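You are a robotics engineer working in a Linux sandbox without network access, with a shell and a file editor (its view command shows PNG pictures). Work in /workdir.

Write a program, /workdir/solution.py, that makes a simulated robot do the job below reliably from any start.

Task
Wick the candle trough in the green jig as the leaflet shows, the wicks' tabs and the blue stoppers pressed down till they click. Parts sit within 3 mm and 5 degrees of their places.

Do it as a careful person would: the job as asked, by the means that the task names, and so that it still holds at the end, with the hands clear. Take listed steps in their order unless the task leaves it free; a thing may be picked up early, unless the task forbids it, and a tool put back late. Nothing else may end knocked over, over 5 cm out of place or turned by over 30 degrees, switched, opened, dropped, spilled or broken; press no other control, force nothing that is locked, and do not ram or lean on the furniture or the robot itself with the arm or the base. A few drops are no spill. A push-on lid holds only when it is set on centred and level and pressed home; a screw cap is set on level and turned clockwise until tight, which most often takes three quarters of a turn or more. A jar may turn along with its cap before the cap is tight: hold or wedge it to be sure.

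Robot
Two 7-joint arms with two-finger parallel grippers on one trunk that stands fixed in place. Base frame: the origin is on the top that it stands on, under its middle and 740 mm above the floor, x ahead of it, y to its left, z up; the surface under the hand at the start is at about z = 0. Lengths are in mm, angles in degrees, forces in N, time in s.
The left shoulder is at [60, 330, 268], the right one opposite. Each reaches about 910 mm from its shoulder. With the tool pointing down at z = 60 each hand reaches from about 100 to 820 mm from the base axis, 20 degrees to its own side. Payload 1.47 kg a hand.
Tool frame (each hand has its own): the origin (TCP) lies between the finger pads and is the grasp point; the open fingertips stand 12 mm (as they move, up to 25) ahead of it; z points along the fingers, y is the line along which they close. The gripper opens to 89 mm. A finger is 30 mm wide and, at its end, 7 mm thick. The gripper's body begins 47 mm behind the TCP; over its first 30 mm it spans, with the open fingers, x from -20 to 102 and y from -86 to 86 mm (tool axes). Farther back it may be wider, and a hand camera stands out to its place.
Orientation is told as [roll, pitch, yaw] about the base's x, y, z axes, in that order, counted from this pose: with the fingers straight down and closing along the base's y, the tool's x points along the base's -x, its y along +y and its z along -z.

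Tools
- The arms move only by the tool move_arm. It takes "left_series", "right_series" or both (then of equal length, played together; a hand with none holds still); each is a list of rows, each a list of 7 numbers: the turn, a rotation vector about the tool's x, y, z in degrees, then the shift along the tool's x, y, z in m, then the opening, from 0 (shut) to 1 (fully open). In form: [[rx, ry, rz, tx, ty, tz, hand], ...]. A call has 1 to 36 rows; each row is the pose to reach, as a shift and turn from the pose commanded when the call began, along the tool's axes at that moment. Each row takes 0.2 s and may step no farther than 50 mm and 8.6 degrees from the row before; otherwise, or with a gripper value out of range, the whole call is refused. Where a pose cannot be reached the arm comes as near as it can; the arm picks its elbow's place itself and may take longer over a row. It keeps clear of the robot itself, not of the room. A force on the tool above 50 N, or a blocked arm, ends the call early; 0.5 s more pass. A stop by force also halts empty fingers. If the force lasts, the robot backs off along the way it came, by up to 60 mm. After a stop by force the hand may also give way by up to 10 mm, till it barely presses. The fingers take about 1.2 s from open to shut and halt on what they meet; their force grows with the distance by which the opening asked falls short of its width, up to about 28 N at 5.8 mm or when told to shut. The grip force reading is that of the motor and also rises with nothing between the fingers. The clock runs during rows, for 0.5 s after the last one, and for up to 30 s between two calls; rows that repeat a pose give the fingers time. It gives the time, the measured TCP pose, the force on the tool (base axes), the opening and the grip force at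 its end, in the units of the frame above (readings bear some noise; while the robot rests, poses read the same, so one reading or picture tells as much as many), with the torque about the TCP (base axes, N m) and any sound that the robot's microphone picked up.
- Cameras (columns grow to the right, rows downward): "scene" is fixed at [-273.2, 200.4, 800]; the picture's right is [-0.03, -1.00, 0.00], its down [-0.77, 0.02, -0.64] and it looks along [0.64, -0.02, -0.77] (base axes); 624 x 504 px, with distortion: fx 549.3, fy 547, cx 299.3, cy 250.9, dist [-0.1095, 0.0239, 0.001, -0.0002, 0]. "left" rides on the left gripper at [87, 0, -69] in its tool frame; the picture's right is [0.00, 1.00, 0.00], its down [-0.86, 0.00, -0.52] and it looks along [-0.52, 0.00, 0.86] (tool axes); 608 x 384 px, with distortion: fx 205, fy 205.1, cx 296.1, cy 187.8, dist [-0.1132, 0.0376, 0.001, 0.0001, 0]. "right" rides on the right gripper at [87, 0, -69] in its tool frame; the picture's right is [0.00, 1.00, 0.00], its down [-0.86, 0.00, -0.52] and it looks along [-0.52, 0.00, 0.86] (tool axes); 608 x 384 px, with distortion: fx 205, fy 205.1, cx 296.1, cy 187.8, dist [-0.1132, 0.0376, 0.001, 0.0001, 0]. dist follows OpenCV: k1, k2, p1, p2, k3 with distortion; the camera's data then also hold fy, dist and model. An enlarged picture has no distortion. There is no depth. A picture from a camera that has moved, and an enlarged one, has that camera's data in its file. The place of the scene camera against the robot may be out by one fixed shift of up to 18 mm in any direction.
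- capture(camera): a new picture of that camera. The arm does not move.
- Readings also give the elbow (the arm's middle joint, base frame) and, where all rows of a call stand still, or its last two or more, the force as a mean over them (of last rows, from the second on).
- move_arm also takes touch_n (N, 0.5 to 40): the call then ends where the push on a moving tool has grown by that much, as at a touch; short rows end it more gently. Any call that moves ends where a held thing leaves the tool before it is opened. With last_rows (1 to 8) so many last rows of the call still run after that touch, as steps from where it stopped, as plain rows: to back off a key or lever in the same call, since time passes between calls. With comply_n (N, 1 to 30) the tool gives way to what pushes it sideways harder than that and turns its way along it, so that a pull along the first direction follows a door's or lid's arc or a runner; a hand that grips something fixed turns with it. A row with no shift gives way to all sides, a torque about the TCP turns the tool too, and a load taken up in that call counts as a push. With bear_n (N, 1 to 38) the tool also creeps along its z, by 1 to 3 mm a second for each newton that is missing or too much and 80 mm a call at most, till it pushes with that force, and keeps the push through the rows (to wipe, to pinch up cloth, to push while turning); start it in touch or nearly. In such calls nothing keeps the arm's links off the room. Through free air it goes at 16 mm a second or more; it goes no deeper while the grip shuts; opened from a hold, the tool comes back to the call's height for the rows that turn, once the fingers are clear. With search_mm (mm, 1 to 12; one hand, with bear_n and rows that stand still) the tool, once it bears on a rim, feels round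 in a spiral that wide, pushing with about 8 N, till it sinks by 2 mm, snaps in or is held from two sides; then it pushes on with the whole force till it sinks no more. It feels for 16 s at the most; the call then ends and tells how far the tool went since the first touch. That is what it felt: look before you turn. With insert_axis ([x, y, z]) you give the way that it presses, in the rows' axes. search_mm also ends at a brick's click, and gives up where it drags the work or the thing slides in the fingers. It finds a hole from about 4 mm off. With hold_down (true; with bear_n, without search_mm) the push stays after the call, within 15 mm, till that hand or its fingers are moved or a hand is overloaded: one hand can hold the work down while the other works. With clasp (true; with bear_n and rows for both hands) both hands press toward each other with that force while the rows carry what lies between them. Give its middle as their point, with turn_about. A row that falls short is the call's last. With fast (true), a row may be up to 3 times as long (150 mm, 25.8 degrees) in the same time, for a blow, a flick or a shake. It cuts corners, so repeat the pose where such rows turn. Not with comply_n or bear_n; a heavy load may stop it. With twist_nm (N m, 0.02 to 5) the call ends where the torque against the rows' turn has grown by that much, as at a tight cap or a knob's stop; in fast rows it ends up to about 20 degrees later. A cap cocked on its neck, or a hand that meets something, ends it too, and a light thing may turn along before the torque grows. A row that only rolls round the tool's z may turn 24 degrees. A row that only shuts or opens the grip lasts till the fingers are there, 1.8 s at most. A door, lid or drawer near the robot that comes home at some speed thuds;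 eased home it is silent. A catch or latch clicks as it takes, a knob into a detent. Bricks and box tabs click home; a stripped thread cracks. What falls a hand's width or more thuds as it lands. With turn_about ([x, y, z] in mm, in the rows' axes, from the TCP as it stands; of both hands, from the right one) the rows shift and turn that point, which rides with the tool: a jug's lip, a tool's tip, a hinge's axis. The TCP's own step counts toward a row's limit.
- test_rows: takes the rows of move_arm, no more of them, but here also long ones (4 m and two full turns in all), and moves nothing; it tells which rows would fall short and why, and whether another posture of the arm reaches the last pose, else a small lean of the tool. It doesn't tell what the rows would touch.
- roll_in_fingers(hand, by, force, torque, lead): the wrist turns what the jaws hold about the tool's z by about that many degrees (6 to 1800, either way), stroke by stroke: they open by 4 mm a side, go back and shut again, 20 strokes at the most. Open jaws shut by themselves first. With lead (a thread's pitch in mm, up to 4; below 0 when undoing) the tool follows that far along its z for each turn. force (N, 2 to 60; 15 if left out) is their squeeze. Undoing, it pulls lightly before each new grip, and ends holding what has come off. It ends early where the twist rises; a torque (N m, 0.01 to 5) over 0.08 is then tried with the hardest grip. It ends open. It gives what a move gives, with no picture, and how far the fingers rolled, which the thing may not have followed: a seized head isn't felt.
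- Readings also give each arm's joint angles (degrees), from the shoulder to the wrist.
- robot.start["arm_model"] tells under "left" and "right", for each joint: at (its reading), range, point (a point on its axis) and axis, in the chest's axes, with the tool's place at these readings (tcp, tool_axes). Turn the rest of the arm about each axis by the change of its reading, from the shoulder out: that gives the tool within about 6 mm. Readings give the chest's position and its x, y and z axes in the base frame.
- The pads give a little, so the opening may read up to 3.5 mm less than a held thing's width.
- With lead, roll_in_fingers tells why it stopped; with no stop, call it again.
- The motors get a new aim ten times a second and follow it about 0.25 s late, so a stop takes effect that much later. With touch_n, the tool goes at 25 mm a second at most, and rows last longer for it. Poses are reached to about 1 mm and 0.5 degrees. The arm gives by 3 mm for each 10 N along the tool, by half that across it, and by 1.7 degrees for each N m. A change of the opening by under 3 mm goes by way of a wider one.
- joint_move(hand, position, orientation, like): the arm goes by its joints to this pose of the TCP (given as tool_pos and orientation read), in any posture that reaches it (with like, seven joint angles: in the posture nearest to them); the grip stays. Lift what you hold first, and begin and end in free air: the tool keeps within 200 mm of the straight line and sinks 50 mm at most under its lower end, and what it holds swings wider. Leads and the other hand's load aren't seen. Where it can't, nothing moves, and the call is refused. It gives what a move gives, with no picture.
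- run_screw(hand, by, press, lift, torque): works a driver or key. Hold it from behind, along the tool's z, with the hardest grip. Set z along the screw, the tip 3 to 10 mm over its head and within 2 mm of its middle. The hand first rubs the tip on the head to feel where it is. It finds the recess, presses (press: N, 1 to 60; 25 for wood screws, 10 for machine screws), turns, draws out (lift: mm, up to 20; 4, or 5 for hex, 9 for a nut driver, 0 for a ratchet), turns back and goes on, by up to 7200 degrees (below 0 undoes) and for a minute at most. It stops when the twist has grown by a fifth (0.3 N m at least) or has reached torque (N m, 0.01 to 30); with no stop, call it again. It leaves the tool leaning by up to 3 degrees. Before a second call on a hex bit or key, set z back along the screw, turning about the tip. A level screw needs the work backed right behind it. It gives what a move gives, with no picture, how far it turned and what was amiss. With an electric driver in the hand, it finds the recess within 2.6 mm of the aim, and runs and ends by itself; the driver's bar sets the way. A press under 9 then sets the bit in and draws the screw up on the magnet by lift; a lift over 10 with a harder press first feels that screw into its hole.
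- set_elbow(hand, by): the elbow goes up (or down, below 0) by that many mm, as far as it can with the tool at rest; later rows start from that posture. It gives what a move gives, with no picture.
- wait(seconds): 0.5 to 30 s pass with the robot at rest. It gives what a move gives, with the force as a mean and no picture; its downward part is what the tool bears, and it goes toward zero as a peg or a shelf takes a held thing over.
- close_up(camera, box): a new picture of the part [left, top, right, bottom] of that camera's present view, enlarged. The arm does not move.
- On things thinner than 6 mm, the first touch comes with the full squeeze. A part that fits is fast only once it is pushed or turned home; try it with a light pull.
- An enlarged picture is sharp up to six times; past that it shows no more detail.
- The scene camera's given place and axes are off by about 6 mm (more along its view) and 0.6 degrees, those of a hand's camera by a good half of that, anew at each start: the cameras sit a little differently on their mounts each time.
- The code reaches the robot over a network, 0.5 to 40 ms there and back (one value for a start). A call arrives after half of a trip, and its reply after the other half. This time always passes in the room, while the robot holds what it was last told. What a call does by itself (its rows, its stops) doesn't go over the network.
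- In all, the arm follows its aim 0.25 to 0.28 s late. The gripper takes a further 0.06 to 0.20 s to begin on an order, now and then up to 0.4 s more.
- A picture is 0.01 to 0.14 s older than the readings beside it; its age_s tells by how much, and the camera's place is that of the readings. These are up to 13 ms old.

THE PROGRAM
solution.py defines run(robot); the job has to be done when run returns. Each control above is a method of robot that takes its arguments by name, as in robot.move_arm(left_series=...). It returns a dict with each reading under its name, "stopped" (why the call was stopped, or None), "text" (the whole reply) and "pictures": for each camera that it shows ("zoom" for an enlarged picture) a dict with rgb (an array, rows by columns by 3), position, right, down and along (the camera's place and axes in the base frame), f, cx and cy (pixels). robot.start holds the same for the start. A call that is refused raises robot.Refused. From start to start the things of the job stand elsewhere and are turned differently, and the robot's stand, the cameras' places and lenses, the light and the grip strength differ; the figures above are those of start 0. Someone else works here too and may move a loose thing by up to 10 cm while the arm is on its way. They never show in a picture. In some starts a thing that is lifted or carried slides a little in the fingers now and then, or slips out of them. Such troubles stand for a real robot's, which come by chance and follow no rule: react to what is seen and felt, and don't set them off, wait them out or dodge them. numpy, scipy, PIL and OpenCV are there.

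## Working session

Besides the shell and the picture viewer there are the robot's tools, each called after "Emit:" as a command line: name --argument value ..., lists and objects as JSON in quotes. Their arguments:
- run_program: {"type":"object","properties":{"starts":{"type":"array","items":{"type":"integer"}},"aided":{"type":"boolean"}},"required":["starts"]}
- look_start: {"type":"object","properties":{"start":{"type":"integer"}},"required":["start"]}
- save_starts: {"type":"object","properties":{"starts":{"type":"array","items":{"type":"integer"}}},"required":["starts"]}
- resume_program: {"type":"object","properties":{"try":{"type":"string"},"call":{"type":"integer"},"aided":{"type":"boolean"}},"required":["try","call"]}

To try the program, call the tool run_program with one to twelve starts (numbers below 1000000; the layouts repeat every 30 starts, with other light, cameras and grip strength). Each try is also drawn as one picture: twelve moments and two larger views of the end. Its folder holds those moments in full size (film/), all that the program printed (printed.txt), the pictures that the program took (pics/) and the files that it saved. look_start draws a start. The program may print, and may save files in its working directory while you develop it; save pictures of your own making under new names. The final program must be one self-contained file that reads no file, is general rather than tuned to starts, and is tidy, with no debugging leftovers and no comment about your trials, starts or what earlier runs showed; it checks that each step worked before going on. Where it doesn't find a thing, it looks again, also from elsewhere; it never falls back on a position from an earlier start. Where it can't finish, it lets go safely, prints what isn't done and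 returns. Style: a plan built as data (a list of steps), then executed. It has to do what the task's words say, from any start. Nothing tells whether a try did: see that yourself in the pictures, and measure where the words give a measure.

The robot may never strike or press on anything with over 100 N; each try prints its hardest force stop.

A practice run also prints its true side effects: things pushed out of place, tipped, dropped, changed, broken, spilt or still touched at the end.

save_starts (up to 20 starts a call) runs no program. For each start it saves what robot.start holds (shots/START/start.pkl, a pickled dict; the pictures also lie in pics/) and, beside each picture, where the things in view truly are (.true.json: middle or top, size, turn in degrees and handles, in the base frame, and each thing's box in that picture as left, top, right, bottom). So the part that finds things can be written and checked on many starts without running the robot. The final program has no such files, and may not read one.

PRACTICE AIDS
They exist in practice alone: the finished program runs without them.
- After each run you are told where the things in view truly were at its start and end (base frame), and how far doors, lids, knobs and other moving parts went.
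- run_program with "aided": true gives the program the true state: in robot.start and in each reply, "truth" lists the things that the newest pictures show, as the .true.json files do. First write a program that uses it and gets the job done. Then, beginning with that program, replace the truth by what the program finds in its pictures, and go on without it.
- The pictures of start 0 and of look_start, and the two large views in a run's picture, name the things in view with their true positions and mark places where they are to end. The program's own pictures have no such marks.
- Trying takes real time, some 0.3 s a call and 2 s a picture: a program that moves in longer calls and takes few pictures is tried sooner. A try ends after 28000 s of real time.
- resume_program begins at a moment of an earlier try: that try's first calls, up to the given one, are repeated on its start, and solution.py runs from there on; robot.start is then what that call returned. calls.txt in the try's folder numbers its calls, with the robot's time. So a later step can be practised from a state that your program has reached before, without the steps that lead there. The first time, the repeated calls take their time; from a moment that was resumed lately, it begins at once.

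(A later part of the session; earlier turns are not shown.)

```bash
cd /workdir && sed -n 1100,1430p solution.py
```

```text
def fallen_holds(thing, solids):
    """The same for a part that has fallen over: the pads' lower corners go as far past its axis as there is room."""
    kind = KINDS[thing.name]
    leans = [(0, side) for side in (0, -0.5, 0.5, -1, 1)]
    leans += [(side * tilt, side) for tilt in (15, 30, 45, 55) for side in (-1, 1)]
    turns = range(0, 360, 15) if thing.name == "stopper" else (90, 270)
    grips = [(opening, margin, room) for margin, room in ((6, 1), (4.5, 0.6), (3.5, 0.6), (2.5, 0.4), (1.3, -1))
             for opening in (kind.opening, kind.width + 7)]
    for along, turn, (tilt, side) in itertools.product(kind.pinches, turns, leans):
        heading = yaw_of(thing.place @ flat(yaw=90)) + turn
        point = flat(*moved(thing.place, (0, 0, along)), heading) @ pose(turn=(0, tilt, 0)) @ FINGERS_DOWN
        for opening, margin, room in grips:
            tips = point @ flat(side * (15 - margin), 0, margin)
            swept = box(np.linspace(-15, 15, 13), np.linspace(-1, 1, 17) * (opening / 2 + 7), (0.5, -8, -25, -50))
            if (distance(solids, moved(tips, swept)).reshape(-1, 4) > (room, 1, 1, 1)).all():
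                cost = 100 / margin + 5 * abs(side) + 20 * (turn % 180 != 90) + 30 * abs(np.sin(np.radians(2 * turn)))
                tool = inv(thing.place) @ tips @ flat(z=-fingertip(kind.width))
                cost += 15 * (opening < kind.opening) + 150 * side_on(thing, tool)
                yield Hold(cost, kind._replace(opening=opening), None, tool)
                break


def spun(place, turns):
    return [place @ flat(yaw=yaw) for yaw in np.linspace(0, 360, turns, endpoint=False)]


def track(tool, height):
    """Three poses on the way straight down to a tool pose."""
    return [raised(tool, height), raised(tool, height / 2), tool]


def set_tracks(places, in_hand):
    return [track(place @ inv(in_hand), CLEAR - place[2, 3]) for place in places]


def pick_tracks(cell, hand, thing, hold):
    """The tool's tracks down to a part, plumb or slanting in along the fingers, and a cost that is added to each."""
    tools = [place @ hold.tool for place in spun(thing.place, thing.kind.turns if abs(thing.place[2, 2]) > 0.95 else 1)]
    slants = (0, 1) if tilt_of(tools[0]) > 10 else (0,)
    tracks = [[flat(*(25 - z) * slant * tool[:2, 2], z) @ tool for z in (LIFT, 70, 25)] + [tool]
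              for slant in slants for tool in tools]
    in_sight = cell.in_sight(hand, np.concatenate(tracks), thing.place[:3, 3] + 8 * UP).reshape(len(tracks), -1).all(1)
    return tracks, np.where(in_sight, 0, 120) + 12 * np.repeat(slants, len(tools))


def choose(cell, thing, holds, aims, barred):
    """The hand and the hold that suit both taking a part and bringing it to one of the aims, with the postures.

    Each aim is a set of places; an earlier one is better.
    """
    options, least, best = [], np.inf, None
    for (rank, places), hold, hand in itertools.product(enumerate(aims), holds, cell.hands):
        tilts = tilt_of(np.array([thing.place, places[0]]) @ hold.tool)
        key = rank, hand.side, *np.round(np.r_[hold.tool[2, :3] * 10, hold.tool[2, 3] / 8])
        cost = hold.cost + barred[key] + barred[hold.spot] + barred[hand] + 0.4 * tilts.sum() + tilts @ tilts / 100
        cost += 300 * rank + 12 * (hand is not cell.active) + 12 * (not hand.eye.calibrated)
        if tilts.max() < 63 and abs((places[0] @ hold.tool)[2, 1]) < 0.1:
            options.append((cost, key, hand, hold, places))
    for cost, key, hand, hold, places in sorted(options, key=lambda option: option[0]):
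        if cost >= least:
            break
        space, postures = cell.space(hand, alone=True), []
        for (tracks, extra), opening in ((pick_tracks(cell, hand, thing, hold), hold.kind.opening),
                                         ((set_tracks(places, inv(hold.tool)), 0), hold.kind.release)):
            if cost < least:
                costs, joints = hand.chain.postures(np.array(tracks), hand_balls(opening), space, None)
                cost += (costs + extra).min()
                postures += list(joints[(costs + extra).argmin()])
        if cost < least:
            least, best = cost, (key, hand, hold, places, postures)
    return best


def measure(cell, thing, views, reach):
    """Updates the place of a part on the bench, and of its holder, from views; false if it is not there."""
    holder = thing.holder
    if holder and thing.name == "wick":
        place, match = fit(SHAPES["pockets"], holder.place, views, reach=reach, hiding=cell.hiding("wick"))
        place = place @ inv(holder.place) @ thing.place
        if len(views) > 1:  # from a single side, a wick may not stand out against its holder
            match = min(match, fit(thing.shape[1:], place, views, (1, 1, 0, 1, 1, 0), 2.5)[1])
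    else:
        play = FLAT if thing.long else ROUND
        place, match = fit(thing.shape, thing.place, views, play, reach, pivot=flat(*thing.place[:3, 3]))
        if thing.long:
            match = min(match, ends_match(views[0], place, thing.shape[0]))
    enough = 0.25 if thing.name == "wick" and thing.state == "loose" and not holder else 0.45
    if match < enough or apart(place, thing.place) > (2.5 if thing.state == "fallen" else 1.5 * reach):
        return False
    if holder:
        cell.shift(holder, place @ inv(thing.place) @ holder.place)
    if thing.state != "fallen":
        thing.place = place
    return True


def confirm(cell, hand, thing, reach):
    """Looks whether a part still is within reach (mm) of where it was."""
    shown = [thing, thing.holder] if thing.holder and thing.name == "wick" else [thing]
    view = hand.look(np.vstack([each.surroundings(reach + 4) for each in shown]))
    if not measure(cell, thing, [view], reach):
        thing.state = "lost"
        raise Trouble(f"the {thing.name} is not where it was")


def pick(cell, hand, thing, hold):
    """Takes a part and lifts it; one that stands is kept in sight all the way down."""
    kind, fallen = hold.kind, thing.state == "fallen"
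    hand.grip(kind.opening)
    tracks, extra = pick_tracks(cell, hand, thing, hold)
    thing.place = tracks[hand.reach(tracks, extra)][-1] @ inv(hold.tool)
    confirm(cell, hand, thing, 4 if fallen else 16)
    hand.glide(raised(thing.place @ hold.tool, 24 if fallen else kind.height - kind.floor + 12))
    if not fallen:
        confirm(cell, hand, thing, 4)
    if hand.glide(raised(thing.place @ hold.tool, -1.8 * fallen), 2 if fallen else 25, touch=4):
        if apart(hand.tool, thing.place @ hold.tool) > 3:
            thing.state = "lost"
            raise Trouble(f"the fingers met something on the way to the {thing.name}")
        hand.glide(hand.tool)
    if not fallen:
        confirm(cell, hand, thing, 3)
    hand.grip(0)
    if not max(0.8 * kind.width - 1, kind.width - 5) < hand.width < (1.4 if fallen else 1.1) * kind.width + 1:
        thing.state = "lost"
        raise Trouble(f"the fingers did not close on the {thing.name}")
    thing.kind, thing.in_hand, thing.play = kind, inv(hand.tool) @ thing.place, UNSTEADY if fallen else STEADY
    thing.in_hand[1, 3] = inv(hold.tool)[1, 3]  # the fingers have centred it
    hand.load, thing.state, thing.home, thing.holder, thing.step = thing, "held", thing.place, None, None
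    withdraw(hand, hand.aim[2, 3] + 100)
    if thing.long:  # a long part that hangs askew must not be carried over the jig
        check_hold(hand)


def withdraw(hand, height):
    """Raises the hand to that height; from under the robot's own parts it is drawn out sideways first."""
    balls, start, space = hand.balls(), hand.aim, hand.cell.space(hand)
    rises = np.arange(35, height - start[2, 3] + 10, 10)[:, None] * UP
    if len(rises):
        ways = np.vstack([ring(radius, 0)[::4] for radius in (0, 30, 60, 90)])
        points = moved(start, balls[:, :3]) + (ways[:, None] + rises)[:, :, None]
        large, small = ((distance(solids, points) - balls[:, 3]).min((1, 2))
                        for solids in (STAND + space.large, space.small))
        way = ways[np.argmax(np.minimum(np.minimum(large, small), 8) - 0.03 * norm(ways, axis=1))]
        if large[0] < 2 and way.any():
            hand.glide(raised(start, 12))
            hand.glide(flat(*way[:2], 35) @ start)
    hand.rise(height)


def check_hold(hand):
    """Looks how the part lies in the fingers now; returns the picture."""
    thing = hand.load
    thing.place = hand.tool @ thing.in_hand
    view = hand.look(np.vstack([thing.surroundings(8), thing.place[:3, 3] - 30 * UP]))
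    expected = hand.tool @ thing.in_hand
    pads = flat(*moved(hand.tool, (0, 0, 18)), yaw_of(hand.tool))
    place, match = fit(thing.shape, expected, [view], thing.play, 3, pivot=pads)
    if match < 0.75 or abs((inv(pads) @ (place - expected))[0, 3]) > 1.1:
        slid, better = fit(thing.shape, expected, [view], SLIDING, 10, pivot=pads)
        place, match = (slid, better) if better > match - 0.05 else (place, match)
    if match < 0.4:
        raise Trouble(f"the {thing.name} has shifted in the fingers")
    thing.place, thing.in_hand = place, inv(hand.tool) @ place
    return view


def let_go(hand, state):
    thing, hand.load = hand.load, None
    thing.place, thing.state = hand.tool @ thing.in_hand, state
    hand.grip(thing.kind.release)


def put_down(hand, places):
    """Sets the held part down at the best of some places; unless it stands there, it will have to be looked for."""
    thing = hand.load
    tracks = set_tracks([raised(place, 8) for place in places], thing.in_hand)
    index = hand.reach(tracks, balls=hand_balls(thing.kind.release))
    hover, _, goal = tracks[index]
    if not hand.glide(goal, touch=4):
        hand.glide(raised(goal, -24), 1, touch=3)
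    let_go(hand, "loose" if lean_of(places[index]) < 7 else "lost")
    thing.place = places[index]
    hand.rise(hover[2, 3])


# ---------------------------------------------------------------- finding a thing again

ASLANT = (10, 10, 10, 0, 10, 10)  # a long part may have come down with one end on something
TUMBLED = (4, 4, 4, 20, 20, 0)


def look_round(cell, middle, span):
    """Pictures of the bench within span of a point, slanting in from four sides or as many as a hand gets to."""
    views = []
    for hand in (cell.active, cell.other(cell.active)):
        if len(views) < 3:
            cell.use(hand)
            for yaw in yaw_of(hand.aim @ FINGERS_DOWN) + np.array([0, 90, 180, 270]):
                yaws = yaw + np.array([0, -25, 25])
                if (cell.visit(hand, middle, 150 + span, yaws, (-25, -12))
                        or cell.visit(hand, middle, 200 + span, yaws, (0, 25))):
                    views.append(hand.look(middle + np.vstack([box((-span, span), (-span, span), (0,)), 90 * UP])))
    return views


def find_flat(cell, thing, views, middle, span):
    """Looks for the jig, the trough, the bar or a part's holder; true if the thing is then in view."""
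    target = thing.holder or thing
    near = cell.bench_top(0) & (norm(GRID - middle[:2], axis=2) < 1.5 * span)
    for _, place in Survey(views, cell.hiding("leaflet")).find(PATTERNS[target.name.split()[-1]], near, 2):
        if thing.holder:
            place, match = fit(target.shape, place, views, reach=14)
        else:
            place, match = fit(target.shape, raised(place, 6), views, ASLANT, 16)
        if match > (0.55 if thing.kind else 0.3):
            cell.shift(target, place if thing.kind else flat(*place[:2, 3], 0, yaw_of(place)))
            return not thing.holder or measure(cell, thing, views, 4)
    return False


class Sighting:
    """Tells, for points in space, how well several pictures agree on a wick or stopper that is not accounted for."""

    def __init__(self, cell, name, views, middle):
        self.views, self.images, self.cell = views, [], cell
        self.known = [part for thing in cell.all(name, "loose", "fallen", "seated") for part in thing.solids()]
        for view in views:
            image = view.colours["blue"]
            if name == "wick":
                scale = view.focal[0] / norm(view.camera[:3, 3] - middle)
                level = view.rgb.min(2)
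                ground = cv2.morphologyEx(level, cv2.MORPH_OPEN, np.ones((int(4 * scale + 4) | 1,) * 2, "u1"))
                image = ramp((level - ground) / (np.maximum(ground, np.median(level)) + 30), 0.05, 0.3)
                image *= 1 - 0.7 * np.maximum(view.colours["green"], view.colours["purple"])
            self.images.append(np.where(view.sight(cell.hiding("leaflet")) == FAR, image, -1).astype("f4"))

    def at(self, points):
        """points is (rows, columns, 3); the picture that agrees best is left out, since it may show mere glare."""
        values = np.array([sample(image, view.project(points)[0], -1) for view, image in zip(self.views, self.images)])
        seen, values = values > -0.1, np.maximum(values, 0)
        score = (values.sum(0) - values.max(0)) / np.maximum(seen.sum(0) - 1, 1.5)
        on_bench = (abs(moved(inv(self.cell.bench), points)[..., :2]) < self.cell.half).all(2)
        return score * on_bench * (distance(self.known, points) > 4) * (points[..., 2] > -1)

    def best(self, middle, span, pitch, count):
        """The points over the bench round middle at which the pictures agree best, and their scores."""
        steps = np.arange(-span, span, pitch)
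        plane, found = middle + np.stack(np.meshgrid(steps, steps, [0]), -1)[:, :, 0], []
        for z in np.arange(1, 80, pitch):
            score = self.at(plane + z * UP).ravel()
            top = np.argsort(-score)[:count]
            found.append(np.column_stack([plane.reshape(-1, 3)[top] + z * UP, score[top]]))
        found = np.vstack(found)
        found = found[np.argsort(-found[:, 3])[:count]]
        return found[:, :3], found[:, 3]


def stood(cell, point):
    """The place of an upright wick whose stem passes through a point: in a pocket, or on whatever is below."""
    pockets = moved(cell.one("wick holder").place, [(x, 0, 6) for x in SLOTS])
    below = point * (1, 1, 0) + np.arange(max(point[2], 1))[:, None] * UP
    floor = below[distance(cell.solids(), below) <= 0, 2].max()
    return flat(*point[:2], 6 if norm((pockets - point)[:, :2], axis=1).min() < 4 else floor)


def stray_wicks(sighting, middle, span):
    """The poses of a wick along the best wick-long line; unless that is upright, the tab may be at either end."""
    points = sighting.best(middle, span, 1.5, 1000)[0]
    a, b = points[np.random.default_rng(0).integers(len(points), size=(2, 60000))]
    keep = np.nonzero(abs(norm(b - a, axis=1) - 55) < 35)[0][:6000]
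    if not keep.size:
        return []
    axes = (b - a)[keep] / norm((b - a)[keep], axis=1, keepdims=True)
    lines = (a + b)[keep, None] / 2 + np.arange(-96, 97, 3)[:, None] * axes[:, None]
    sums = np.cumsum(sighting.at(lines), 1)
    score = 2 * (sums[:, 35:-5] - sums[:, 5:-35]) - (sums[:, 40:] - sums[:, :-40])
    if score.max() <= 5:
        return []
    line, start = np.unravel_index(score.argmax(), score.shape)
    centre = lines[line, start + 20] + 1.5 * axes[line]
    if abs(axes[line, 2]) > 0.98:
        return [stood(sighting.cell, centre)]
    return [pointing(centre - WICK_LENGTH / 2 * axis, axis) for axis in (axes[line], -axes[line])]


def stray_stoppers(sighting, middle, span):
    """The poses in which a stopper may rest at the best blue blob."""
    points, score = sighting.best(middle, span, 2.5, 150)
    near = cdist(points, points) < 11
    blob = near[(near @ score).argmax()]
    if score[blob].sum() < 20:
        return []
    centre = np.average(points[blob], 0, score[blob])
    attitudes = [(0, 0), (0, 180), *itertools.product(range(0, 360, 45), (49, 90))]
    return [flat(*centre, yaw) @ pose(turn=(0, lean, 0)) @ flat(z=-6) for yaw, lean in attitudes]


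def hovering(cell, thing, place):
    """How far a stopper at that place would be above or inside what bears it; its holder's holes take its spigot."""
    holes = moved(cell.one("stopper holder").place, [(x, 0, 14) for x in SLOTS])
    if thing.name != "stopper" or lean_of(place) < 10 and norm(holes - place[:3, 3], axis=1).min() < 3:
        return 0
    return abs(distance(cell.solids(but=thing), np.vstack(bodies(thing.name, place))).min())


def find_stray(cell, thing, views, middle, span):
    """Looks for a wick or a stopper that may lie anyhow, then looks closer; true if it is found."""
    strays, centre = (stray_wicks, flat(z=45)) if thing.name == "wick" else (stray_stoppers, flat(z=6))
    holder = cell.one(thing.name + " holder")
    if norm(holder.place[:3, 3] - middle) < span + 40:
        place, match = fit(holder.shape, holder.place, views, reach=8)
        cell.shift(holder, place if match > 0.5 else holder.place)
    guesses = strays(Sighting(cell, thing.name, views, middle), middle, span)
    if guesses:
        middle, span = (guesses[0] @ centre)[:3, 3] * (1, 1, 0), centre[2, 3] + 20
        views = look_round(cell, middle + 10 * UP, span)
        guesses = strays(Sighting(cell, thing.name, views, middle), middle, span) if len(views) > 1 else []
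    fits = [fit(thing.shape, guess, views, TUMBLED, 4, pivot=guess @ centre) for guess in guesses]
    place, match = max(fits, key=lambda each: each[1] - 0.04 * hovering(cell, thing, each[0]), default=(None, 0))
    if match < (0.66 if thing.name == "wick" else 0.5):
        return False
    standing, middle = lean_of(place) < 7, (place @ centre)[:3, 3]
    thing.place = pointing(middle, UP if standing else place[:3, 2]) @ inv(centre)
    if standing and thing.name == "wick":
        thing.place = stood(cell, middle)
    thing.state, thing.holder = "loose" if standing else "fallen", None
    return True


def search(cell, thing):
```

```bash
cd /workdir && sed -n 1430,1740p solution.py
```

```text
def search(cell, thing):
    """Looks for a lost thing round where it was last, then farther and farther out."""
    last, small = thing.place[:3, 3] * (1, 1, 0), thing.name in ("wick", "stopper")
    tiles = [np.r_[point, 0] for point in GRID[::60, ::60][cell.bench_top(40)[::60, ::60]] if norm(point) < 800]
    tiles.sort(key=lambda tile: norm(tile - last))
    for middle, span in [(last, 110), (last, 200), *((tile, 170) for tile in tiles)]:
        views = look_round(cell, middle, span)
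        if len(views) > 1 and (thing.holder or not small) and find_flat(cell, thing, views, middle, span):
            thing.state = "loose"
        if thing.state != "lost" or len(views) > 1 and small and find_stray(cell, thing, views, middle, span):
            return
    raise Hopeless(f"the {thing.name} is nowhere to be seen")


# ---------------------------------------------------------------- seating a part

NUDGES = ((0, 0), (0, 0), (1.3, 0), (-1.3, 0), (0, 1.3), (0, -1.3), (2.6, 0), (-2.6, 0))  # along the tool's x and y


def approach(hand, goal, height, step=25.0):
    """Sinks to that height over goal and settles there; false if something is in the way."""
    if hand.glide(raised(goal, height), step, touch=8):
        return False
    hand.settle(raised(goal, height))
    return True


def press(hand, goal, force, stride):
    """Pushes towards goal and past it, bit by bit, till something clicks or takes that force; true if it clicked."""
    sounds = hand.cell.sounds
    before = len(sounds)
    for height in np.arange(hand.aim[2, 3] - goal[2, 3] - stride, -12, -stride):
        if hand.force[2] > force or "snap" in sounds[before:]:
            break
        hand.glide(raised(goal, height), 1, give=True)
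    return "snap" in sounds[before:]


def set_down(hand, goal, gates):
    """Lowers the held part through each gate till it bears, and centres it; false if it is blocked."""
    for gate, step in zip(gates, (25, 2)):
        if not approach(hand, goal, gate + 2, step):
            return False
    hand.glide(raised(goal, -6), 1, touch=8)
    gap = hand.tool[2, 3] - goal[2, 3]
    if gap < 4.5:
        hand.glide(raised(goal, gap + 1), give=True)
        hand.settle(raised(goal, gap + 1))
    return gap < 4.5


def snap_in(hand, goal, gates):
    """Presses the held wick's tab into its ring; false if it does not click."""
    before = len(hand.cell.sounds)
    if approach(hand, goal, gates[0] + 2):
        press(hand, goal, 10, 1.5)
    return "snap" in hand.cell.sounds[before:]


def thread_on(hand, goal, gates):
    """Brings the wick's tip just into the held stopper, to let that slide down: a firm hand would lever the tab out.

    Where the aim is in doubt, it goes on till the tip can't be merely beside the spigot.
    """
    depth = gates[1 if hand.load.mishaps or side_on(hand.load, goal) else 0] - 1.4
    if approach(hand, goal, gates[0] + 1, 4):
        for _ in range(14):
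            if hand.force[2] > 4:
                break
            if hand.tool[2, 3] - goal[2, 3] < depth:
                return True
            hand.glide(raised(hand.aim, -0.8))
    hand.load.mishaps += 1
    return False


def release_places(step, thing, seat):
    """The ways in which a part can stand over its seat, at the height of the last gate."""
    return spun(raised(seat, step.gates[-1] - seat[2, 3]), thing.kind.turns)


def seat_part(hand, step, seat):
    """Carries the held part over its seat, puts it in and lets go; a stopper is lined up with the tip of its wick."""
    thing = hand.load
    tracks = set_tracks(release_places(step, thing, seat), thing.in_hand)
    seat = spun(seat, thing.kind.turns)[hand.reach(tracks, balls=hand_balls(thing.kind.release))]
    hover = hand.aim[2, 3]
    for nudge in NUDGES:
        view, target = check_hold(hand), seat
        if thing.name == "stopper":
            tip = raised(seat, WICK_TOP - BAR_TOP)
            tip, match = fit(SHAPES["tip"], tip, [view], (1.2, 1.2, 0.7, 0, 0, 0), 2.5, thing.bodies())
            target = raised(tip, (seat - tip)[2, 3]) if match > 0.7 else seat
        goal = target @ inv(thing.in_hand)
        goal = flat(*moved(flat(yaw=yaw_of(goal)), (*nudge, 0))) @ goal
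        if step.insert(hand, goal, [gate - seat[2, 3] for gate in step.gates]):
            let_go(hand, "seated")
            thing.place = target
        hand.rise(hover, 2 if thing.name == "bar" else 25)
        if not hand.load:
            return
    raise Trouble(f"the {thing.name} does not go in")


def press_on(cell, thing):
    """Presses a seated wick by its tip, or a stopper with a finger on each side of its wick.

    Returns how far above the part's seated height the fingers stopped.
    """
    hand, point = cell.active, thing.place[:3, 3] + thing.kind.height * UP
    opening, force, stride = (0, 5, 0.8) if thing.name == "wick" else (9, 12, 1.2)
    ways = list(itertools.product(yaw_of(hand.aim @ FINGERS_DOWN) + np.arange(0, 360, 30), TILTS))
    goals = [flat(*point, yaw) @ pose(turn=(0, tilt, 0)) @ FINGERS_DOWN @ flat(z=-fingertip(opening))
             for yaw, tilt in ways]
    hover = CLEAR + 12 - point[2]
    tracks = [track(raised(goal, 14), hover - 14) for goal in goals]
    goal = goals[hand.reach(tracks, [1.2 * abs(tilt) for _, tilt in ways], hand_balls(opening))]
    hand.grip(opening)
    before = len(cell.sounds)
    hand.glide(raised(goal, 4 if thing.name == "wick" else 8), 2, touch=4)
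    if "snap" not in cell.sounds[before:]:
        press(hand, goal, force, stride)
    height = hand.tool[2, 3] - goal[2, 3]
    hand.rise(goal[2, 3] + hover, 2)
    return height


def secure(cell, seat):
    """Presses the seated parts till each has clicked, and once more for each tab that popped out meanwhile."""
    def away(part):
        return norm((part.place - seat)[:2, 3])

    wicks, stoppers = (sorted(cell.all(name, "seated"), key=away) for name in ("wick", "stopper"))
    queue = stoppers[:1] + wicks + stoppers[1:]
    for _ in range(16):
        owed = len(wicks + stoppers) + cell.sounds.count("pop") - cell.sounds.count("snap")
        if owed <= 0 or not queue:
            cell.sounds += ["snap"] * owed
            return
        part, before = queue.pop(0), len(cell.sounds)
        height = press_on(cell, part)
        heard = cell.sounds[before:]
        if "snap" not in heard and height > 3:
            raise Trouble(f"a {part.name} does not go down")
        if "snap" not in heard and (height < -6 or part in stoppers and inspect(cell, [part])):
            if part in stoppers or not cell.all("bar", "seated"):  # the bar keeps a wick from getting away
                part.state = "lost"
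            raise Trouble(f"a {part.name} is not in its place")
        if "pop" in heard:
            again = [wick for wick in wicks if wick is not part or heard[-1] == "pop"]
            queue = again + [each for each in queue if each not in again]
    raise Trouble("a wick's tab does not stay in its ring")


def inspect(cell, things):
    """Looks at the jig from both sides; returns those of the seated things that are not seen at their places."""
    hand, jig, views, amiss = cell.active, cell.one("jig"), [], []
    for turn in (60, 240):
        yaws = yaw_of(jig.place) + turn + np.array([0, 30, 60, -25, 85])
        if cell.visit(hand, jig.place[:3, 3] + 60 * UP, 240, yaws, (0, -12, 15)):
            views.append(hand.look(moved(jig.place, box((-130, 130), (-45, 45), (0, 110)))))
    for thing in things if views else ():
        hiding = {"trough": [moved(jig.place, part) for part in POSTS + GUIDES] + cell.hiding("bar"),
                  "bar": cell.hiding("stopper")}.get(thing.name, [])
        seen, match = fit(thing.shape, thing.place, views, (2, 2, 1, 1, 1, 1), 4, hiding)
        if match < 0.55 or norm((seen - thing.place)[:2, 3]) > 3.5:
            amiss.append(thing)
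    return amiss


# ---------------------------------------------------------------- the plan

# A part goes to x, z of its base. Gates are the heights of its foot at which it passes something tight on the way.
Step = namedtuple("Step", "part base x z gates insert")
PLAN = [
    Step("trough", "jig", 0, PLATE_TOP, (68, 22), set_down),
    *(Step("wick", "trough", x, RING_FLOOR - PLATE_TOP, (21.5,), snap_in) for x in SEATS),
    Step("bar", "jig", 0, POCKET_FLOOR, (WICK_TOP, 68), set_down),
    *(Step("stopper", "trough", x, BAR_TOP - PLATE_TOP, (WICK_TOP + 5, WICK_TOP), thread_on) for x in SEATS),
]


def seat_of(cell, step):
    return cell.one(step.base).place @ flat(step.x, 0, step.z)


def handy(cell, thing, places):
    """The better of some places for a lying part: where a hand can slant in over its top end, so as to stand it up."""
    slant = flat(z=thing.kind.height / 2) @ pose(turn=(0, -45, 0)) @ FINGERS_DOWN
    tracks = np.array([track(raised(place @ slant, 25), LIFT) for place in places])
    costs = np.min([hand.chain.postures(tracks, hand_balls(thing.kind.opening), cell.space(hand, True), None)[0]
                    for hand in cell.hands], 0)
    return [place for place, cost in zip(places, costs) if cost < costs.min() + 40]


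def stopovers(cell, thing):
    """Sets of places in the open for a fallen part: upright, lying on or just over the bench, or as it is now."""
    def resting(attitude):
        depth = np.vstack(bodies(thing.name, attitude))[:, 2].min()
        return [spot @ raised(attitude, -depth) for spot in spots]

    spots = [place for spot in cell.open_spots(thing.place[:3, 3]) for place in spun(flat(*spot), 8)]
    lying = handy(cell, thing, resting(pose(turn=(0, 90, 0)))) if spots else []
    aims = [spots * (thing.name == "wick"), lying, [raised(place, 15) for place in lying]]
    return [places for places in aims + [resting(pose(turn=turn_of(thing.place)))] if places]


def fetch(cell, step, thing, barred):
    """Takes a part so that it can go to its seat; a fallen one may first be stood up or laid down in the open."""
    seats = release_places(step, thing, seat_of(cell, step))
    holds, aims = list(standing_holds(thing)), [seats]
    if thing.state == "fallen":
        holds = list(fallen_holds(thing, cell.solids(but=thing)))
        aims = [seats] * (thing.name == "stopper") + stopovers(cell, thing)
    choice = choose(cell, thing, holds, aims, barred)
    if not choice:
        thing.state, thing.mishaps = "lost", thing.mishaps + 3  # it may have settled otherwise by now
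        raise Trouble(f"no hand can take the {thing.name} and seat it")
    key, hand, hold, places, postures = choice
    barred.update({key: 50, hold.spot: 50})
    cell.use(hand, postures)
    pick(cell, hand, thing, hold)
    if places is not seats:
        put_down(hand, places)


def back_off(cell):
    """Puts back what the working hand holds and lifts the hand out of the way."""
    hand = cell.active
    if hand.load:
        hand.rise(hand.aim[2, 3] + CLEAR - (hand.tool @ hand.load.in_hand)[2, 3], 2)
        put_down(hand, [hand.load.home])
    hand.grip(max(hand.opening, min(hand.width + 20, FULL_OPENING)))
    withdraw(hand, 170)


def next_part(cell, name):
    """The part to go on with; one that keeps failing, or has fallen among its standing fellows, is left till later."""
    def rank(thing):
        crowded = any(apart(thing.place, other.place) < 150 for other in cell.all(name, "loose"))
        return thing.mishaps // 3, thing.state == "fallen" and crowded
    return min(cell.all(name, "loose", "fallen"), key=rank)


def carry_out(cell, step):
    """Does one step of the plan; after a mishap it finds the part again and has another go."""
    barred, thing, shaken = Counter(), None, False
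    for _ in range(14):
        try:
            if shaken:
                shaken = False
                back_off(cell)
            for each in cell.things:
                if each.state == "lost":
                    search(cell, each)
            if not thing or thing.state != "seated":
                thing = next_part(cell, step.part)
                fetch(cell, step, thing, barred)
            if thing.state == "held":
                seat_part(cell.active, step, seat_of(cell, step))
            if thing.state == "seated":
                secure(cell, seat_of(cell, step))
                if step.insert is not set_down or not inspect(cell, [thing]):
                    thing.step = step
                    return
                thing.state = "lost"
                raise Trouble(f"the {thing.name} does not sit right")
        except Trouble as trouble:
            print(f"{trouble}; trying again")
            barred[cell.active] += 10
            shaken = True
            if thing:
                thing.mishaps += 1
    raise Hopeless(f"the {step.part} could not be put in")


def undone(cell):
    """The steps of the plan whose part is not in its seat."""
    return [step for step in PLAN if all(thing.step is not step for thing in cell.all(step.part, "seated"))]


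def give_up(cell):
    """Puts back what is held or, failing that, lowers it till it bears and lets it go there."""
    hand = cell.active
    for lower in (False, True):
        try:
            if lower and hand.load:
                hand.glide(raised(hand.aim, -hand.aim[2, 3]), touch=4)
                let_go(hand, "lost")
            return back_off(cell)
        except (Hopeless, Trouble) as trouble:
            print(trouble)


def run(robot):
    cell = Cell(robot)
    try:
        cell.survey()
        while undone(cell):
            carry_out(cell, undone(cell)[0])
        amiss = inspect(cell, [thing for thing in cell.things if thing.kind and thing.name != "wick"])
        secure(cell, cell.one("jig").place)
        print(f"Not seen in place: {', '.join(thing.name for thing in amiss)}" if amiss else "The trough is wicked.")
    except (Hopeless, Trouble) as trouble:
        print(f"Stopped, as {trouble}. Not done: {', '.join(step.part for step in undone(cell)) or 'the last check'}")
        give_up(cell)
```

Emit:
run_program --starts '[260,261,262,263,264,265,266,267,268,270,271,272]' --aided false

```text
start 260: the simulator could not run this start; take another

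start 261: the program ran to its end; ended at 500 s after 399 calls; force stops 0; side effects: none; picture: runs/049_start261/film.png
truly, at the start (base frame, mm): candle trough middle [617.0, 379.0, 23.0], turned -124.0 degrees; centring bar middle [369.0, 479.0, 16.0], turned -106.0 degrees; trough wick middle [322.0, 16.0, 51.0], turned -130.0 degrees; wick stopper middle [126.0, 193.0, 18.0], turned -103.0 degrees; trough wick middle [293.0, -19.0, 51.0], turned -130.0 degrees; wick stopper middle [115.0, 150.0, 18.0], turned -103.0 degrees; trough wick middle [264.0, -53.0, 51.0], turned -130.0 degrees; wick stopper middle [103.0, 106.0, 18.0], turned -103.0 degrees; leaflet middle [481.0, -82.0, 133.0], turned -131.0 degrees; wick holder middle [293.0, -19.0, 7.0], turned -130.0 degrees; stopper holder middle [115.0, 150.0, 7.0], turned -105.0 degrees; bar rest middle [356.0, 482.0, 6.0], turned -106.0 degrees
truly, at the end (base frame, mm): candle trough middle [327.0, 202.0, 35.0], turned -135.0 degrees; centring bar middle [327.0, 202.0, 62.0], turned -135.0 degrees; trough wick middle [366.0, 241.0, 62.0], turned -105.0 degrees; wick stopper middle [366.0, 241.0, 70.0], turned -3.0 degrees; trough wick middle [327.0, 202.0, 62.0], turned -105.0 degrees; wick stopper middle [327.0, 202.0, 70.0], turned -73.0 degrees; trough wick middle [288.0, 163.0, 62.0], turned -105.0 degrees; wick stopper middle [288.0, 163.0, 70.0], turned -10.0 degrees; stopper holder middle [115.0, 151.0, 7.0], turned -104.0 degrees; wick holder middle [293.0, -18.0, 7.0], turned -130.0 degrees; bar rest middle [356.0, 482.0, 6.0], turned -106.0 degrees; leaflet middle [481.0, -82.0, 133.0], turned -131.0 degrees
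the trough is not where it was; trying again
The trough is wicked.

start 262: the simulator could not run this start; take another

start 263: the program ran to its end; ended at 588 s after 426 calls; force stops 0; side effects: none; picture: runs/049_start263/film.png
truly, at the start (base frame, mm): candle trough middle [558.0, 416.0, 23.0], turned -139.0 degrees; centring bar middle [381.0, 508.0, 16.0], turned -165.0 degrees; trough wick middle [320.0, 2.0, 51.0], turned -158.0 degrees; wick stopper middle [154.0, 188.0, 18.0], turned -113.0 degrees; trough wick middle [279.0, -15.0, 51.0], turned -158.0 degrees; wick stopper middle [135.0, 147.0, 18.0], turned -113.0 degrees; trough wick middle [237.0, -32.0, 51.0], turned -158.0 degrees; wick stopper middle [115.0, 106.0, 18.0], turned -113.0 degrees; leaflet middle [578.0, 18.0, 133.0], turned -138.0 degrees; wick holder middle [279.0, -15.0, 7.0], turned -158.0 degrees; bar rest middle [378.0, 521.0, 6.0], turned -165.0 degrees; stopper holder middle [135.0, 147.0, 7.0], turned -115.0 degrees
truly, at the end (base frame, mm): candle trough middle [328.0, 203.0, 35.0], turned -135.0 degrees; centring bar middle [328.0, 203.0, 62.0], turned -135.0 degrees; trough wick middle [289.0, 164.0, 62.0], turned -135.0 degrees; wick stopper middle [289.0, 164.0, 70.0], turned -105.0 degrees; trough wick middle [328.0, 203.0, 62.0], turned -165.0 degrees; wick stopper middle [328.0, 203.0, 70.0], turned -97.0 degrees; trough wick middle [367.0, 242.0, 62.0], turned -143.0 degrees; wick stopper middle [367.0, 242.0, 70.0], turned -129.0 degrees; stopper holder middle [134.0, 145.0, 7.0], turned -115.0 degrees; wick holder middle [278.0, -15.0, 7.0], turned -158.0 degrees; leaflet middle [578.0, 18.0, 133.0], turned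 -138.0 degrees; bar rest middle [378.0, 521.0, 6.0], turned -165.0 degrees
the wick left the fingers; trying again
The trough is wicked.

start 264: the program ran to its end; ended at 463 s after 364 calls; force stops 0; side effects: none; picture: runs/049_start264/film.png
truly, at the start (base frame, mm): candle trough middle [622.0, 346.0, 23.0], turned -119.0 degrees; centring bar middle [428.0, 460.0, 16.0], turned -164.0 degrees; trough wick middle [223.0, -49.0, 51.0], turned -100.0 degrees; wick stopper middle [185.0, 27.0, 18.0], turned -134.0 degrees; trough wick middle [215.0, -93.0, 51.0], turned -100.0 degrees; wick stopper middle [153.0, -4.0, 18.0], turned -134.0 degrees; trough wick middle [207.0, -138.0, 51.0], turned -100.0 degrees; wick stopper middle [120.0, -35.0, 18.0], turned -134.0 degrees; wick holder middle [215.0, -93.0, 7.0], turned -100.0 degrees; leaflet middle [603.0, 60.0, 133.0], turned -137.0 degrees; stopper holder middle [153.0, -4.0, 7.0], turned -136.0 degrees; bar rest middle [425.0, 472.0, 6.0], turned -164.0 degrees
truly, at the end (base frame, mm): candle trough middle [327.0, 203.0, 35.0], turned -134.0 degrees; centring bar middle [327.0, 203.0, 62.0], turned -135.0 degrees; trough wick middle [289.0, 164.0, 62.0], turned -75.0 degrees; wick stopper middle [288.0, 164.0, 70.0], turned -92.0 degrees; trough wick middle [327.0, 203.0, 62.0], turned -45.0 degrees; wick stopper middle [327.0, 203.0, 70.0], turned -94.0 degrees; trough wick middle [366.0, 242.0, 62.0], turned -45.0 degrees; wick stopper middle [366.0, 242.0, 70.0], turned -86.0 degrees; leaflet middle [603.0, 60.0, 133.0], turned -137.0 degrees; bar rest middle [425.0, 472.0, 6.0], turned -164.0 degrees; stopper holder middle [153.0, -3.0, 7.0], turned -136.0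 degrees; wick holder middle [215.0, -93.0, 7.0], turned -100.0 degrees
The trough is wicked.

start 265: the program ran to its end; ended at 550 s after 414 calls; force stops 0; side effects: none; picture: runs/049_start265/film.png
truly, at the start (base frame, mm): candle trough middle [611.0, 382.0, 23.0], turned -114.0 degrees; centring bar middle [383.0, 464.0, 16.0], turned -127.0 degrees; trough wick middle [230.0, 35.0, 51.0], turned -132.0 degrees; wick stopper middle [66.0, 169.0, 18.0], turned -161.0 degrees; trough wick middle [200.0, 2.0, 51.0], turned -132.0 degrees; wick stopper middle [23.0, 156.0, 18.0], turned -161.0 degrees; trough wick middle [169.0, -31.0, 51.0], turned -132.0 degrees; wick stopper middle [-21.0, 143.0, 18.0], turned -161.0 degrees; leaflet middle [616.0, 63.0, 133.0], turned -135.0 degrees; wick holder middle [200.0, 2.0, 7.0], turned -132.0 degrees; bar rest middle [373.0, 471.0, 6.0], turned -127.0 degrees
truly, at the end (base frame, mm): candle trough middle [328.0, 203.0, 35.0], turned -135.0 degrees; centring bar middle [327.0, 203.0, 62.0], turned -135.0 degrees; trough wick middle [289.0, 164.0, 62.0], turned -105.0 degrees; wick stopper middle [288.0, 164.0, 70.0], turned 147.0 degrees; trough wick middle [328.0, 203.0, 62.0], turned -105.0 degrees; wick stopper middle [327.0, 203.0, 70.0], turned -66.0 degrees; trough wick middle [367.0, 242.0, 62.0], turned -75.0 degrees; wick stopper middle [366.0, 242.0, 70.0], turned -57.0 degrees; wick holder middle [199.0, 3.0, 7.0], turned -133.0 degrees; leaflet middle [616.0, 63.0, 133.0], turned -135.0 degrees; bar rest middle [373.0, 472.0, 6.0], turned -127.0 degrees; stopper holder middle [23.0, 156.0, 7.0], turned -163.0 degrees
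the trough is not where it was; trying again
The trough is wicked.

start 266: the program ran to its end; ended at 520 s after 403 calls; force stops 0; side effects: none; picture: runs/049_start266/film.png
truly, at the start (base frame, mm): candle trough middle [557.0, 322.0, 23.0], turned -142.0 degrees; centring bar middle [335.0, 479.0, 16.0], turned -123.0 degrees; trough wick middle [241.0, 54.0, 51.0], turned -158.0 degrees; wick stopper middle [165.0, 179.0, 18.0], turned -155.0 degrees; trough wick middle [200.0, 37.0, 51.0], turned -158.0 degrees; wick stopper middle [124.0, 162.0, 18.0], turned -155.0 degrees; trough wick middle [158.0, 20.0, 51.0], turned -158.0 degrees; wick stopper middle [82.0, 144.0, 18.0], turned -155.0 degrees; leaflet middle [533.0, 57.0, 133.0], turned -134.0 degrees; wick holder middle [200.0, 37.0, 7.0], turned -158.0 degrees; bar rest middle [324.0, 486.0, 6.0], turned -123.0 degrees
truly, at the end (base frame, mm): candle trough middle [328.0, 203.0, 35.0], turned -135.0 degrees; centring bar middle [328.0, 203.0, 62.0], turned -135.0 degrees; trough wick middle [289.0, 164.0, 62.0], turned -135.0 degrees; wick stopper middle [289.0, 164.0, 70.0], turned -173.0 degrees; trough wick middle [328.0, 203.0, 62.0], turned -135.0 degrees; wick stopper middle [328.0, 203.0, 70.0], turned -164.0 degrees; trough wick middle [367.0, 242.0, 62.0], turned -105.0 degrees; wick stopper middle [366.0, 242.0, 70.0], turned -162.0 degrees; leaflet middle [533.0, 57.0, 133.0], turned -134.0 degrees; wick holder middle [199.0, 37.0, 7.0], turned -158.0 degrees; stopper holder middle [124.0, 162.0, 7.0], turned -157.0 degrees; bar rest middle [324.0, 486.0, 6.0], turned -123.0 degrees
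The trough is wicked.

start 267: the program ran to its end; ended at 496 s after 372 calls; force stops 0; side effects: none; picture: runs/049_start267/film.png
truly, at the start (base frame, mm): candle trough middle [562.0, 342.0, 23.0], turned -149.0 degrees; centring bar middle [388.0, 494.0, 16.0], turned -132.0 degrees; trough wick middle [203.0, -25.0, 51.0], turned -151.0 degrees; wick stopper middle [104.0, 227.0, 18.0], turned -119.0 degrees; trough wick middle [163.0, -47.0, 51.0], turned -151.0 degrees; wick stopper middle [81.0, 188.0, 18.0], turned -119.0 degrees; trough wick middle [124.0, -69.0, 51.0], turned -151.0 degrees; wick stopper middle [57.0, 150.0, 18.0], turned -119.0 degrees; wick holder middle [163.0, -47.0, 7.0], turned -151.0 degrees; bar rest middle [378.0, 503.0, 6.0], turned -132.0 degrees; leaflet middle [624.0, 67.0, 133.0], turned -140.0 degrees
truly, at the end (base frame, mm): candle trough middle [328.0, 203.0, 35.0], turned -135.0 degrees; centring bar middle [328.0, 203.0, 62.0], turned -135.0 degrees; trough wick middle [289.0, 164.0, 62.0], turned -135.0 degrees; wick stopper middle [289.0, 164.0, 70.0], turned -120.0 degrees; trough wick middle [328.0, 203.0, 62.0], turned -105.0 degrees; wick stopper middle [328.0, 203.0, 70.0], turned -165.0 degrees; trough wick middle [366.0, 242.0, 62.0], turned -105.0 degrees; wick stopper middle [367.0, 242.0, 70.0], turned 153.0 degrees; stopper holder middle [81.0, 189.0, 7.0], turned -121.0 degrees; wick holder middle [163.0, -47.0, 7.0], turned -151.0 degrees; leaflet middle [624.0, 67.0, 133.0], turned -140.0 degrees; bar rest middle [378.0, 503.0, 6.0], turned -132.0 degrees
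The trough is wicked.

start 268: the program ran to its end; ended at 519 s after 399 calls; force stops 0; side effects: none; picture: runs/049_start268/film.png
truly, at the start (base frame, mm): candle trough middle [563.0, 387.0, 23.0], turned -118.0 degrees; centring bar middle [460.0, 517.0, 16.0], turned -148.0 degrees; trough wick middle [227.0, 49.0, 51.0], turned -119.0 degrees; wick stopper middle [87.0, 164.0, 18.0], turned -122.0 degrees; trough wick middle [206.0, 10.0, 51.0], turned -119.0 degrees; wick stopper middle [62.0, 127.0, 18.0], turned -122.0 degrees; trough wick middle [184.0, -30.0, 51.0], turned -119.0 degrees; wick stopper middle [36.0, 90.0, 18.0], turned -122.0 degrees; leaflet middle [509.0, 49.0, 133.0], turned -130.0 degrees; bar rest middle [453.0, 528.0, 6.0], turned -148.0 degrees; wick holder middle [206.0, 10.0, 7.0], turned -119.0 degrees
truly, at the end (base frame, mm): candle trough middle [328.0, 203.0, 35.0], turned -135.0 degrees; centring bar middle [328.0, 203.0, 62.0], turned -135.0 degrees; trough wick middle [289.0, 164.0, 62.0], turned -105.0 degrees; wick stopper middle [289.0, 164.0, 70.0], turned -101.0 degrees; trough wick middle [328.0, 203.0, 62.0], turned -75.0 degrees; wick stopper middle [328.0, 203.0, 70.0], turned -101.0 degrees; trough wick middle [367.0, 242.0, 62.0], turned -75.0 degrees; wick stopper middle [366.0, 242.0, 70.0], turned -45.0 degrees; leaflet middle [509.0, 49.0, 133.0], turned -130.0 degrees; wick holder middle [206.0, 10.0, 7.0], turned -119.0 degrees; stopper holder middle [62.0, 126.0, 7.0], turned -125.0 degrees; bar rest middle [453.0, 528.0, 6.0], turned -148.0 degrees
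The trough is wicked.

start 270: the simulator could not run this start; take another

start 271: the program ran to its end; ended at 500 s after 359 calls; force stops 0; side effects: none; picture: runs/049_start271/film.png
truly, at the start (base frame, mm): candle trough middle [169.0, 25.0, 23.0], turned -29.0 degrees; centring bar middle [-12.0, -117.0, 16.0], turned -49.0 degrees; trough wick middle [542.0, -268.0, 51.0], turned -65.0 degrees; wick stopper middle [232.0, -387.0, 18.0], turned -7.0 degrees; trough wick middle [561.0, -309.0, 51.0], turned -65.0 degrees; wick stopper middle [276.0, -394.0, 18.0], turned -7.0 degrees; trough wick middle [580.0, -350.0, 51.0], turned -65.0 degrees; wick stopper middle [321.0, -401.0, 18.0], turned -7.0 degrees; leaflet middle [548.0, 20.0, 133.0], turned -48.0 degrees; stopper holder middle [276.0, -394.0, 7.0], turned -9.0 degrees; wick holder middle [561.0, -309.0, 7.0], turned -65.0 degrees
truly, at the end (base frame, mm): candle trough middle [293.0, -168.0, 35.0], turned -45.0 degrees; centring bar middle [293.0, -167.0, 62.0], turned -45.0 degrees; trough wick middle [332.0, -206.0, 62.0], turned -45.0 degrees; wick stopper middle [332.0, -206.0, 70.0], turned -12.0 degrees; trough wick middle [293.0, -168.0, 62.0], turned -15.0 degrees; wick stopper middle [293.0, -167.0, 70.0], turned 45.0 degrees; trough wick middle [254.0, -129.0, 62.0], turned -15.0 degrees; wick stopper middle [254.0, -129.0, 70.0], turned 156.0 degrees; stopper holder middle [275.0, -394.0, 7.0], turned -9.0 degrees; leaflet middle [548.0, 20.0, 133.0], turned -48.0 degrees; wick holder middle [561.0, -309.0, 7.0], turned -65.0 degrees; bar rest middle [-22.0, -126.0, 6.0], turned -49.0 degrees
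The trough is wicked.

start 272: the program ran to its end; ended at 690 s after 524 calls; force stops 0; side effects: none; picture: runs/049_start272/film.png
truly, at the start (base frame, mm): candle trough middle [576.0, 392.0, 23.0], turned -155.0 degrees; centring bar middle [434.0, 446.0, 16.0], turned -136.0 degrees; trough wick middle [268.0, 47.0, 51.0], turned -141.0 degrees; wick stopper middle [134.0, 235.0, 18.0], turned -107.0 degrees; trough wick middle [234.0, 19.0, 51.0], turned -141.0 degrees; wick stopper middle [119.0, 193.0, 18.0], turned -107.0 degrees; trough wick middle [199.0, -10.0, 51.0], turned -141.0 degrees; wick stopper middle [105.0, 150.0, 18.0], turned -107.0 degrees; leaflet middle [554.0, -8.0, 133.0], turned -145.0 degrees; bar rest middle [425.0, 455.0, 6.0], turned -136.0 degrees; wick holder middle [234.0, 19.0, 7.0], turned -141.0 degrees
truly, at the end (base frame, mm): candle trough middle [327.0, 202.0, 35.0], turned -135.0 degrees; centring bar middle [327.0, 202.0, 62.0], turned -135.0 degrees; trough wick middle [289.0, 163.0, 62.0], turned -135.0 degrees; wick stopper middle [288.0, 163.0, 70.0], turned -126.0 degrees; trough wick middle [327.0, 202.0, 62.0], turned -135.0 degrees; wick stopper middle [327.0, 202.0, 70.0], turned -136.0 degrees; trough wick middle [366.0, 241.0, 62.0], turned -156.0 degrees; wick stopper middle [366.0, 241.0, 70.0], turned -133.0 degrees; wick holder middle [232.0, 18.0, 7.0], turned -141.0 degrees; stopper holder middle [119.0, 192.0, 7.0], turned -109.0 degrees; leaflet middle [554.0, -8.0, 133.0], turned -145.0 degrees; bar rest middle [425.0, 455.0, 6.0], turned -136.0 degrees
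the wick left the fingers; trying again
the bar left the fingers; trying again
The trough is wicked.
```

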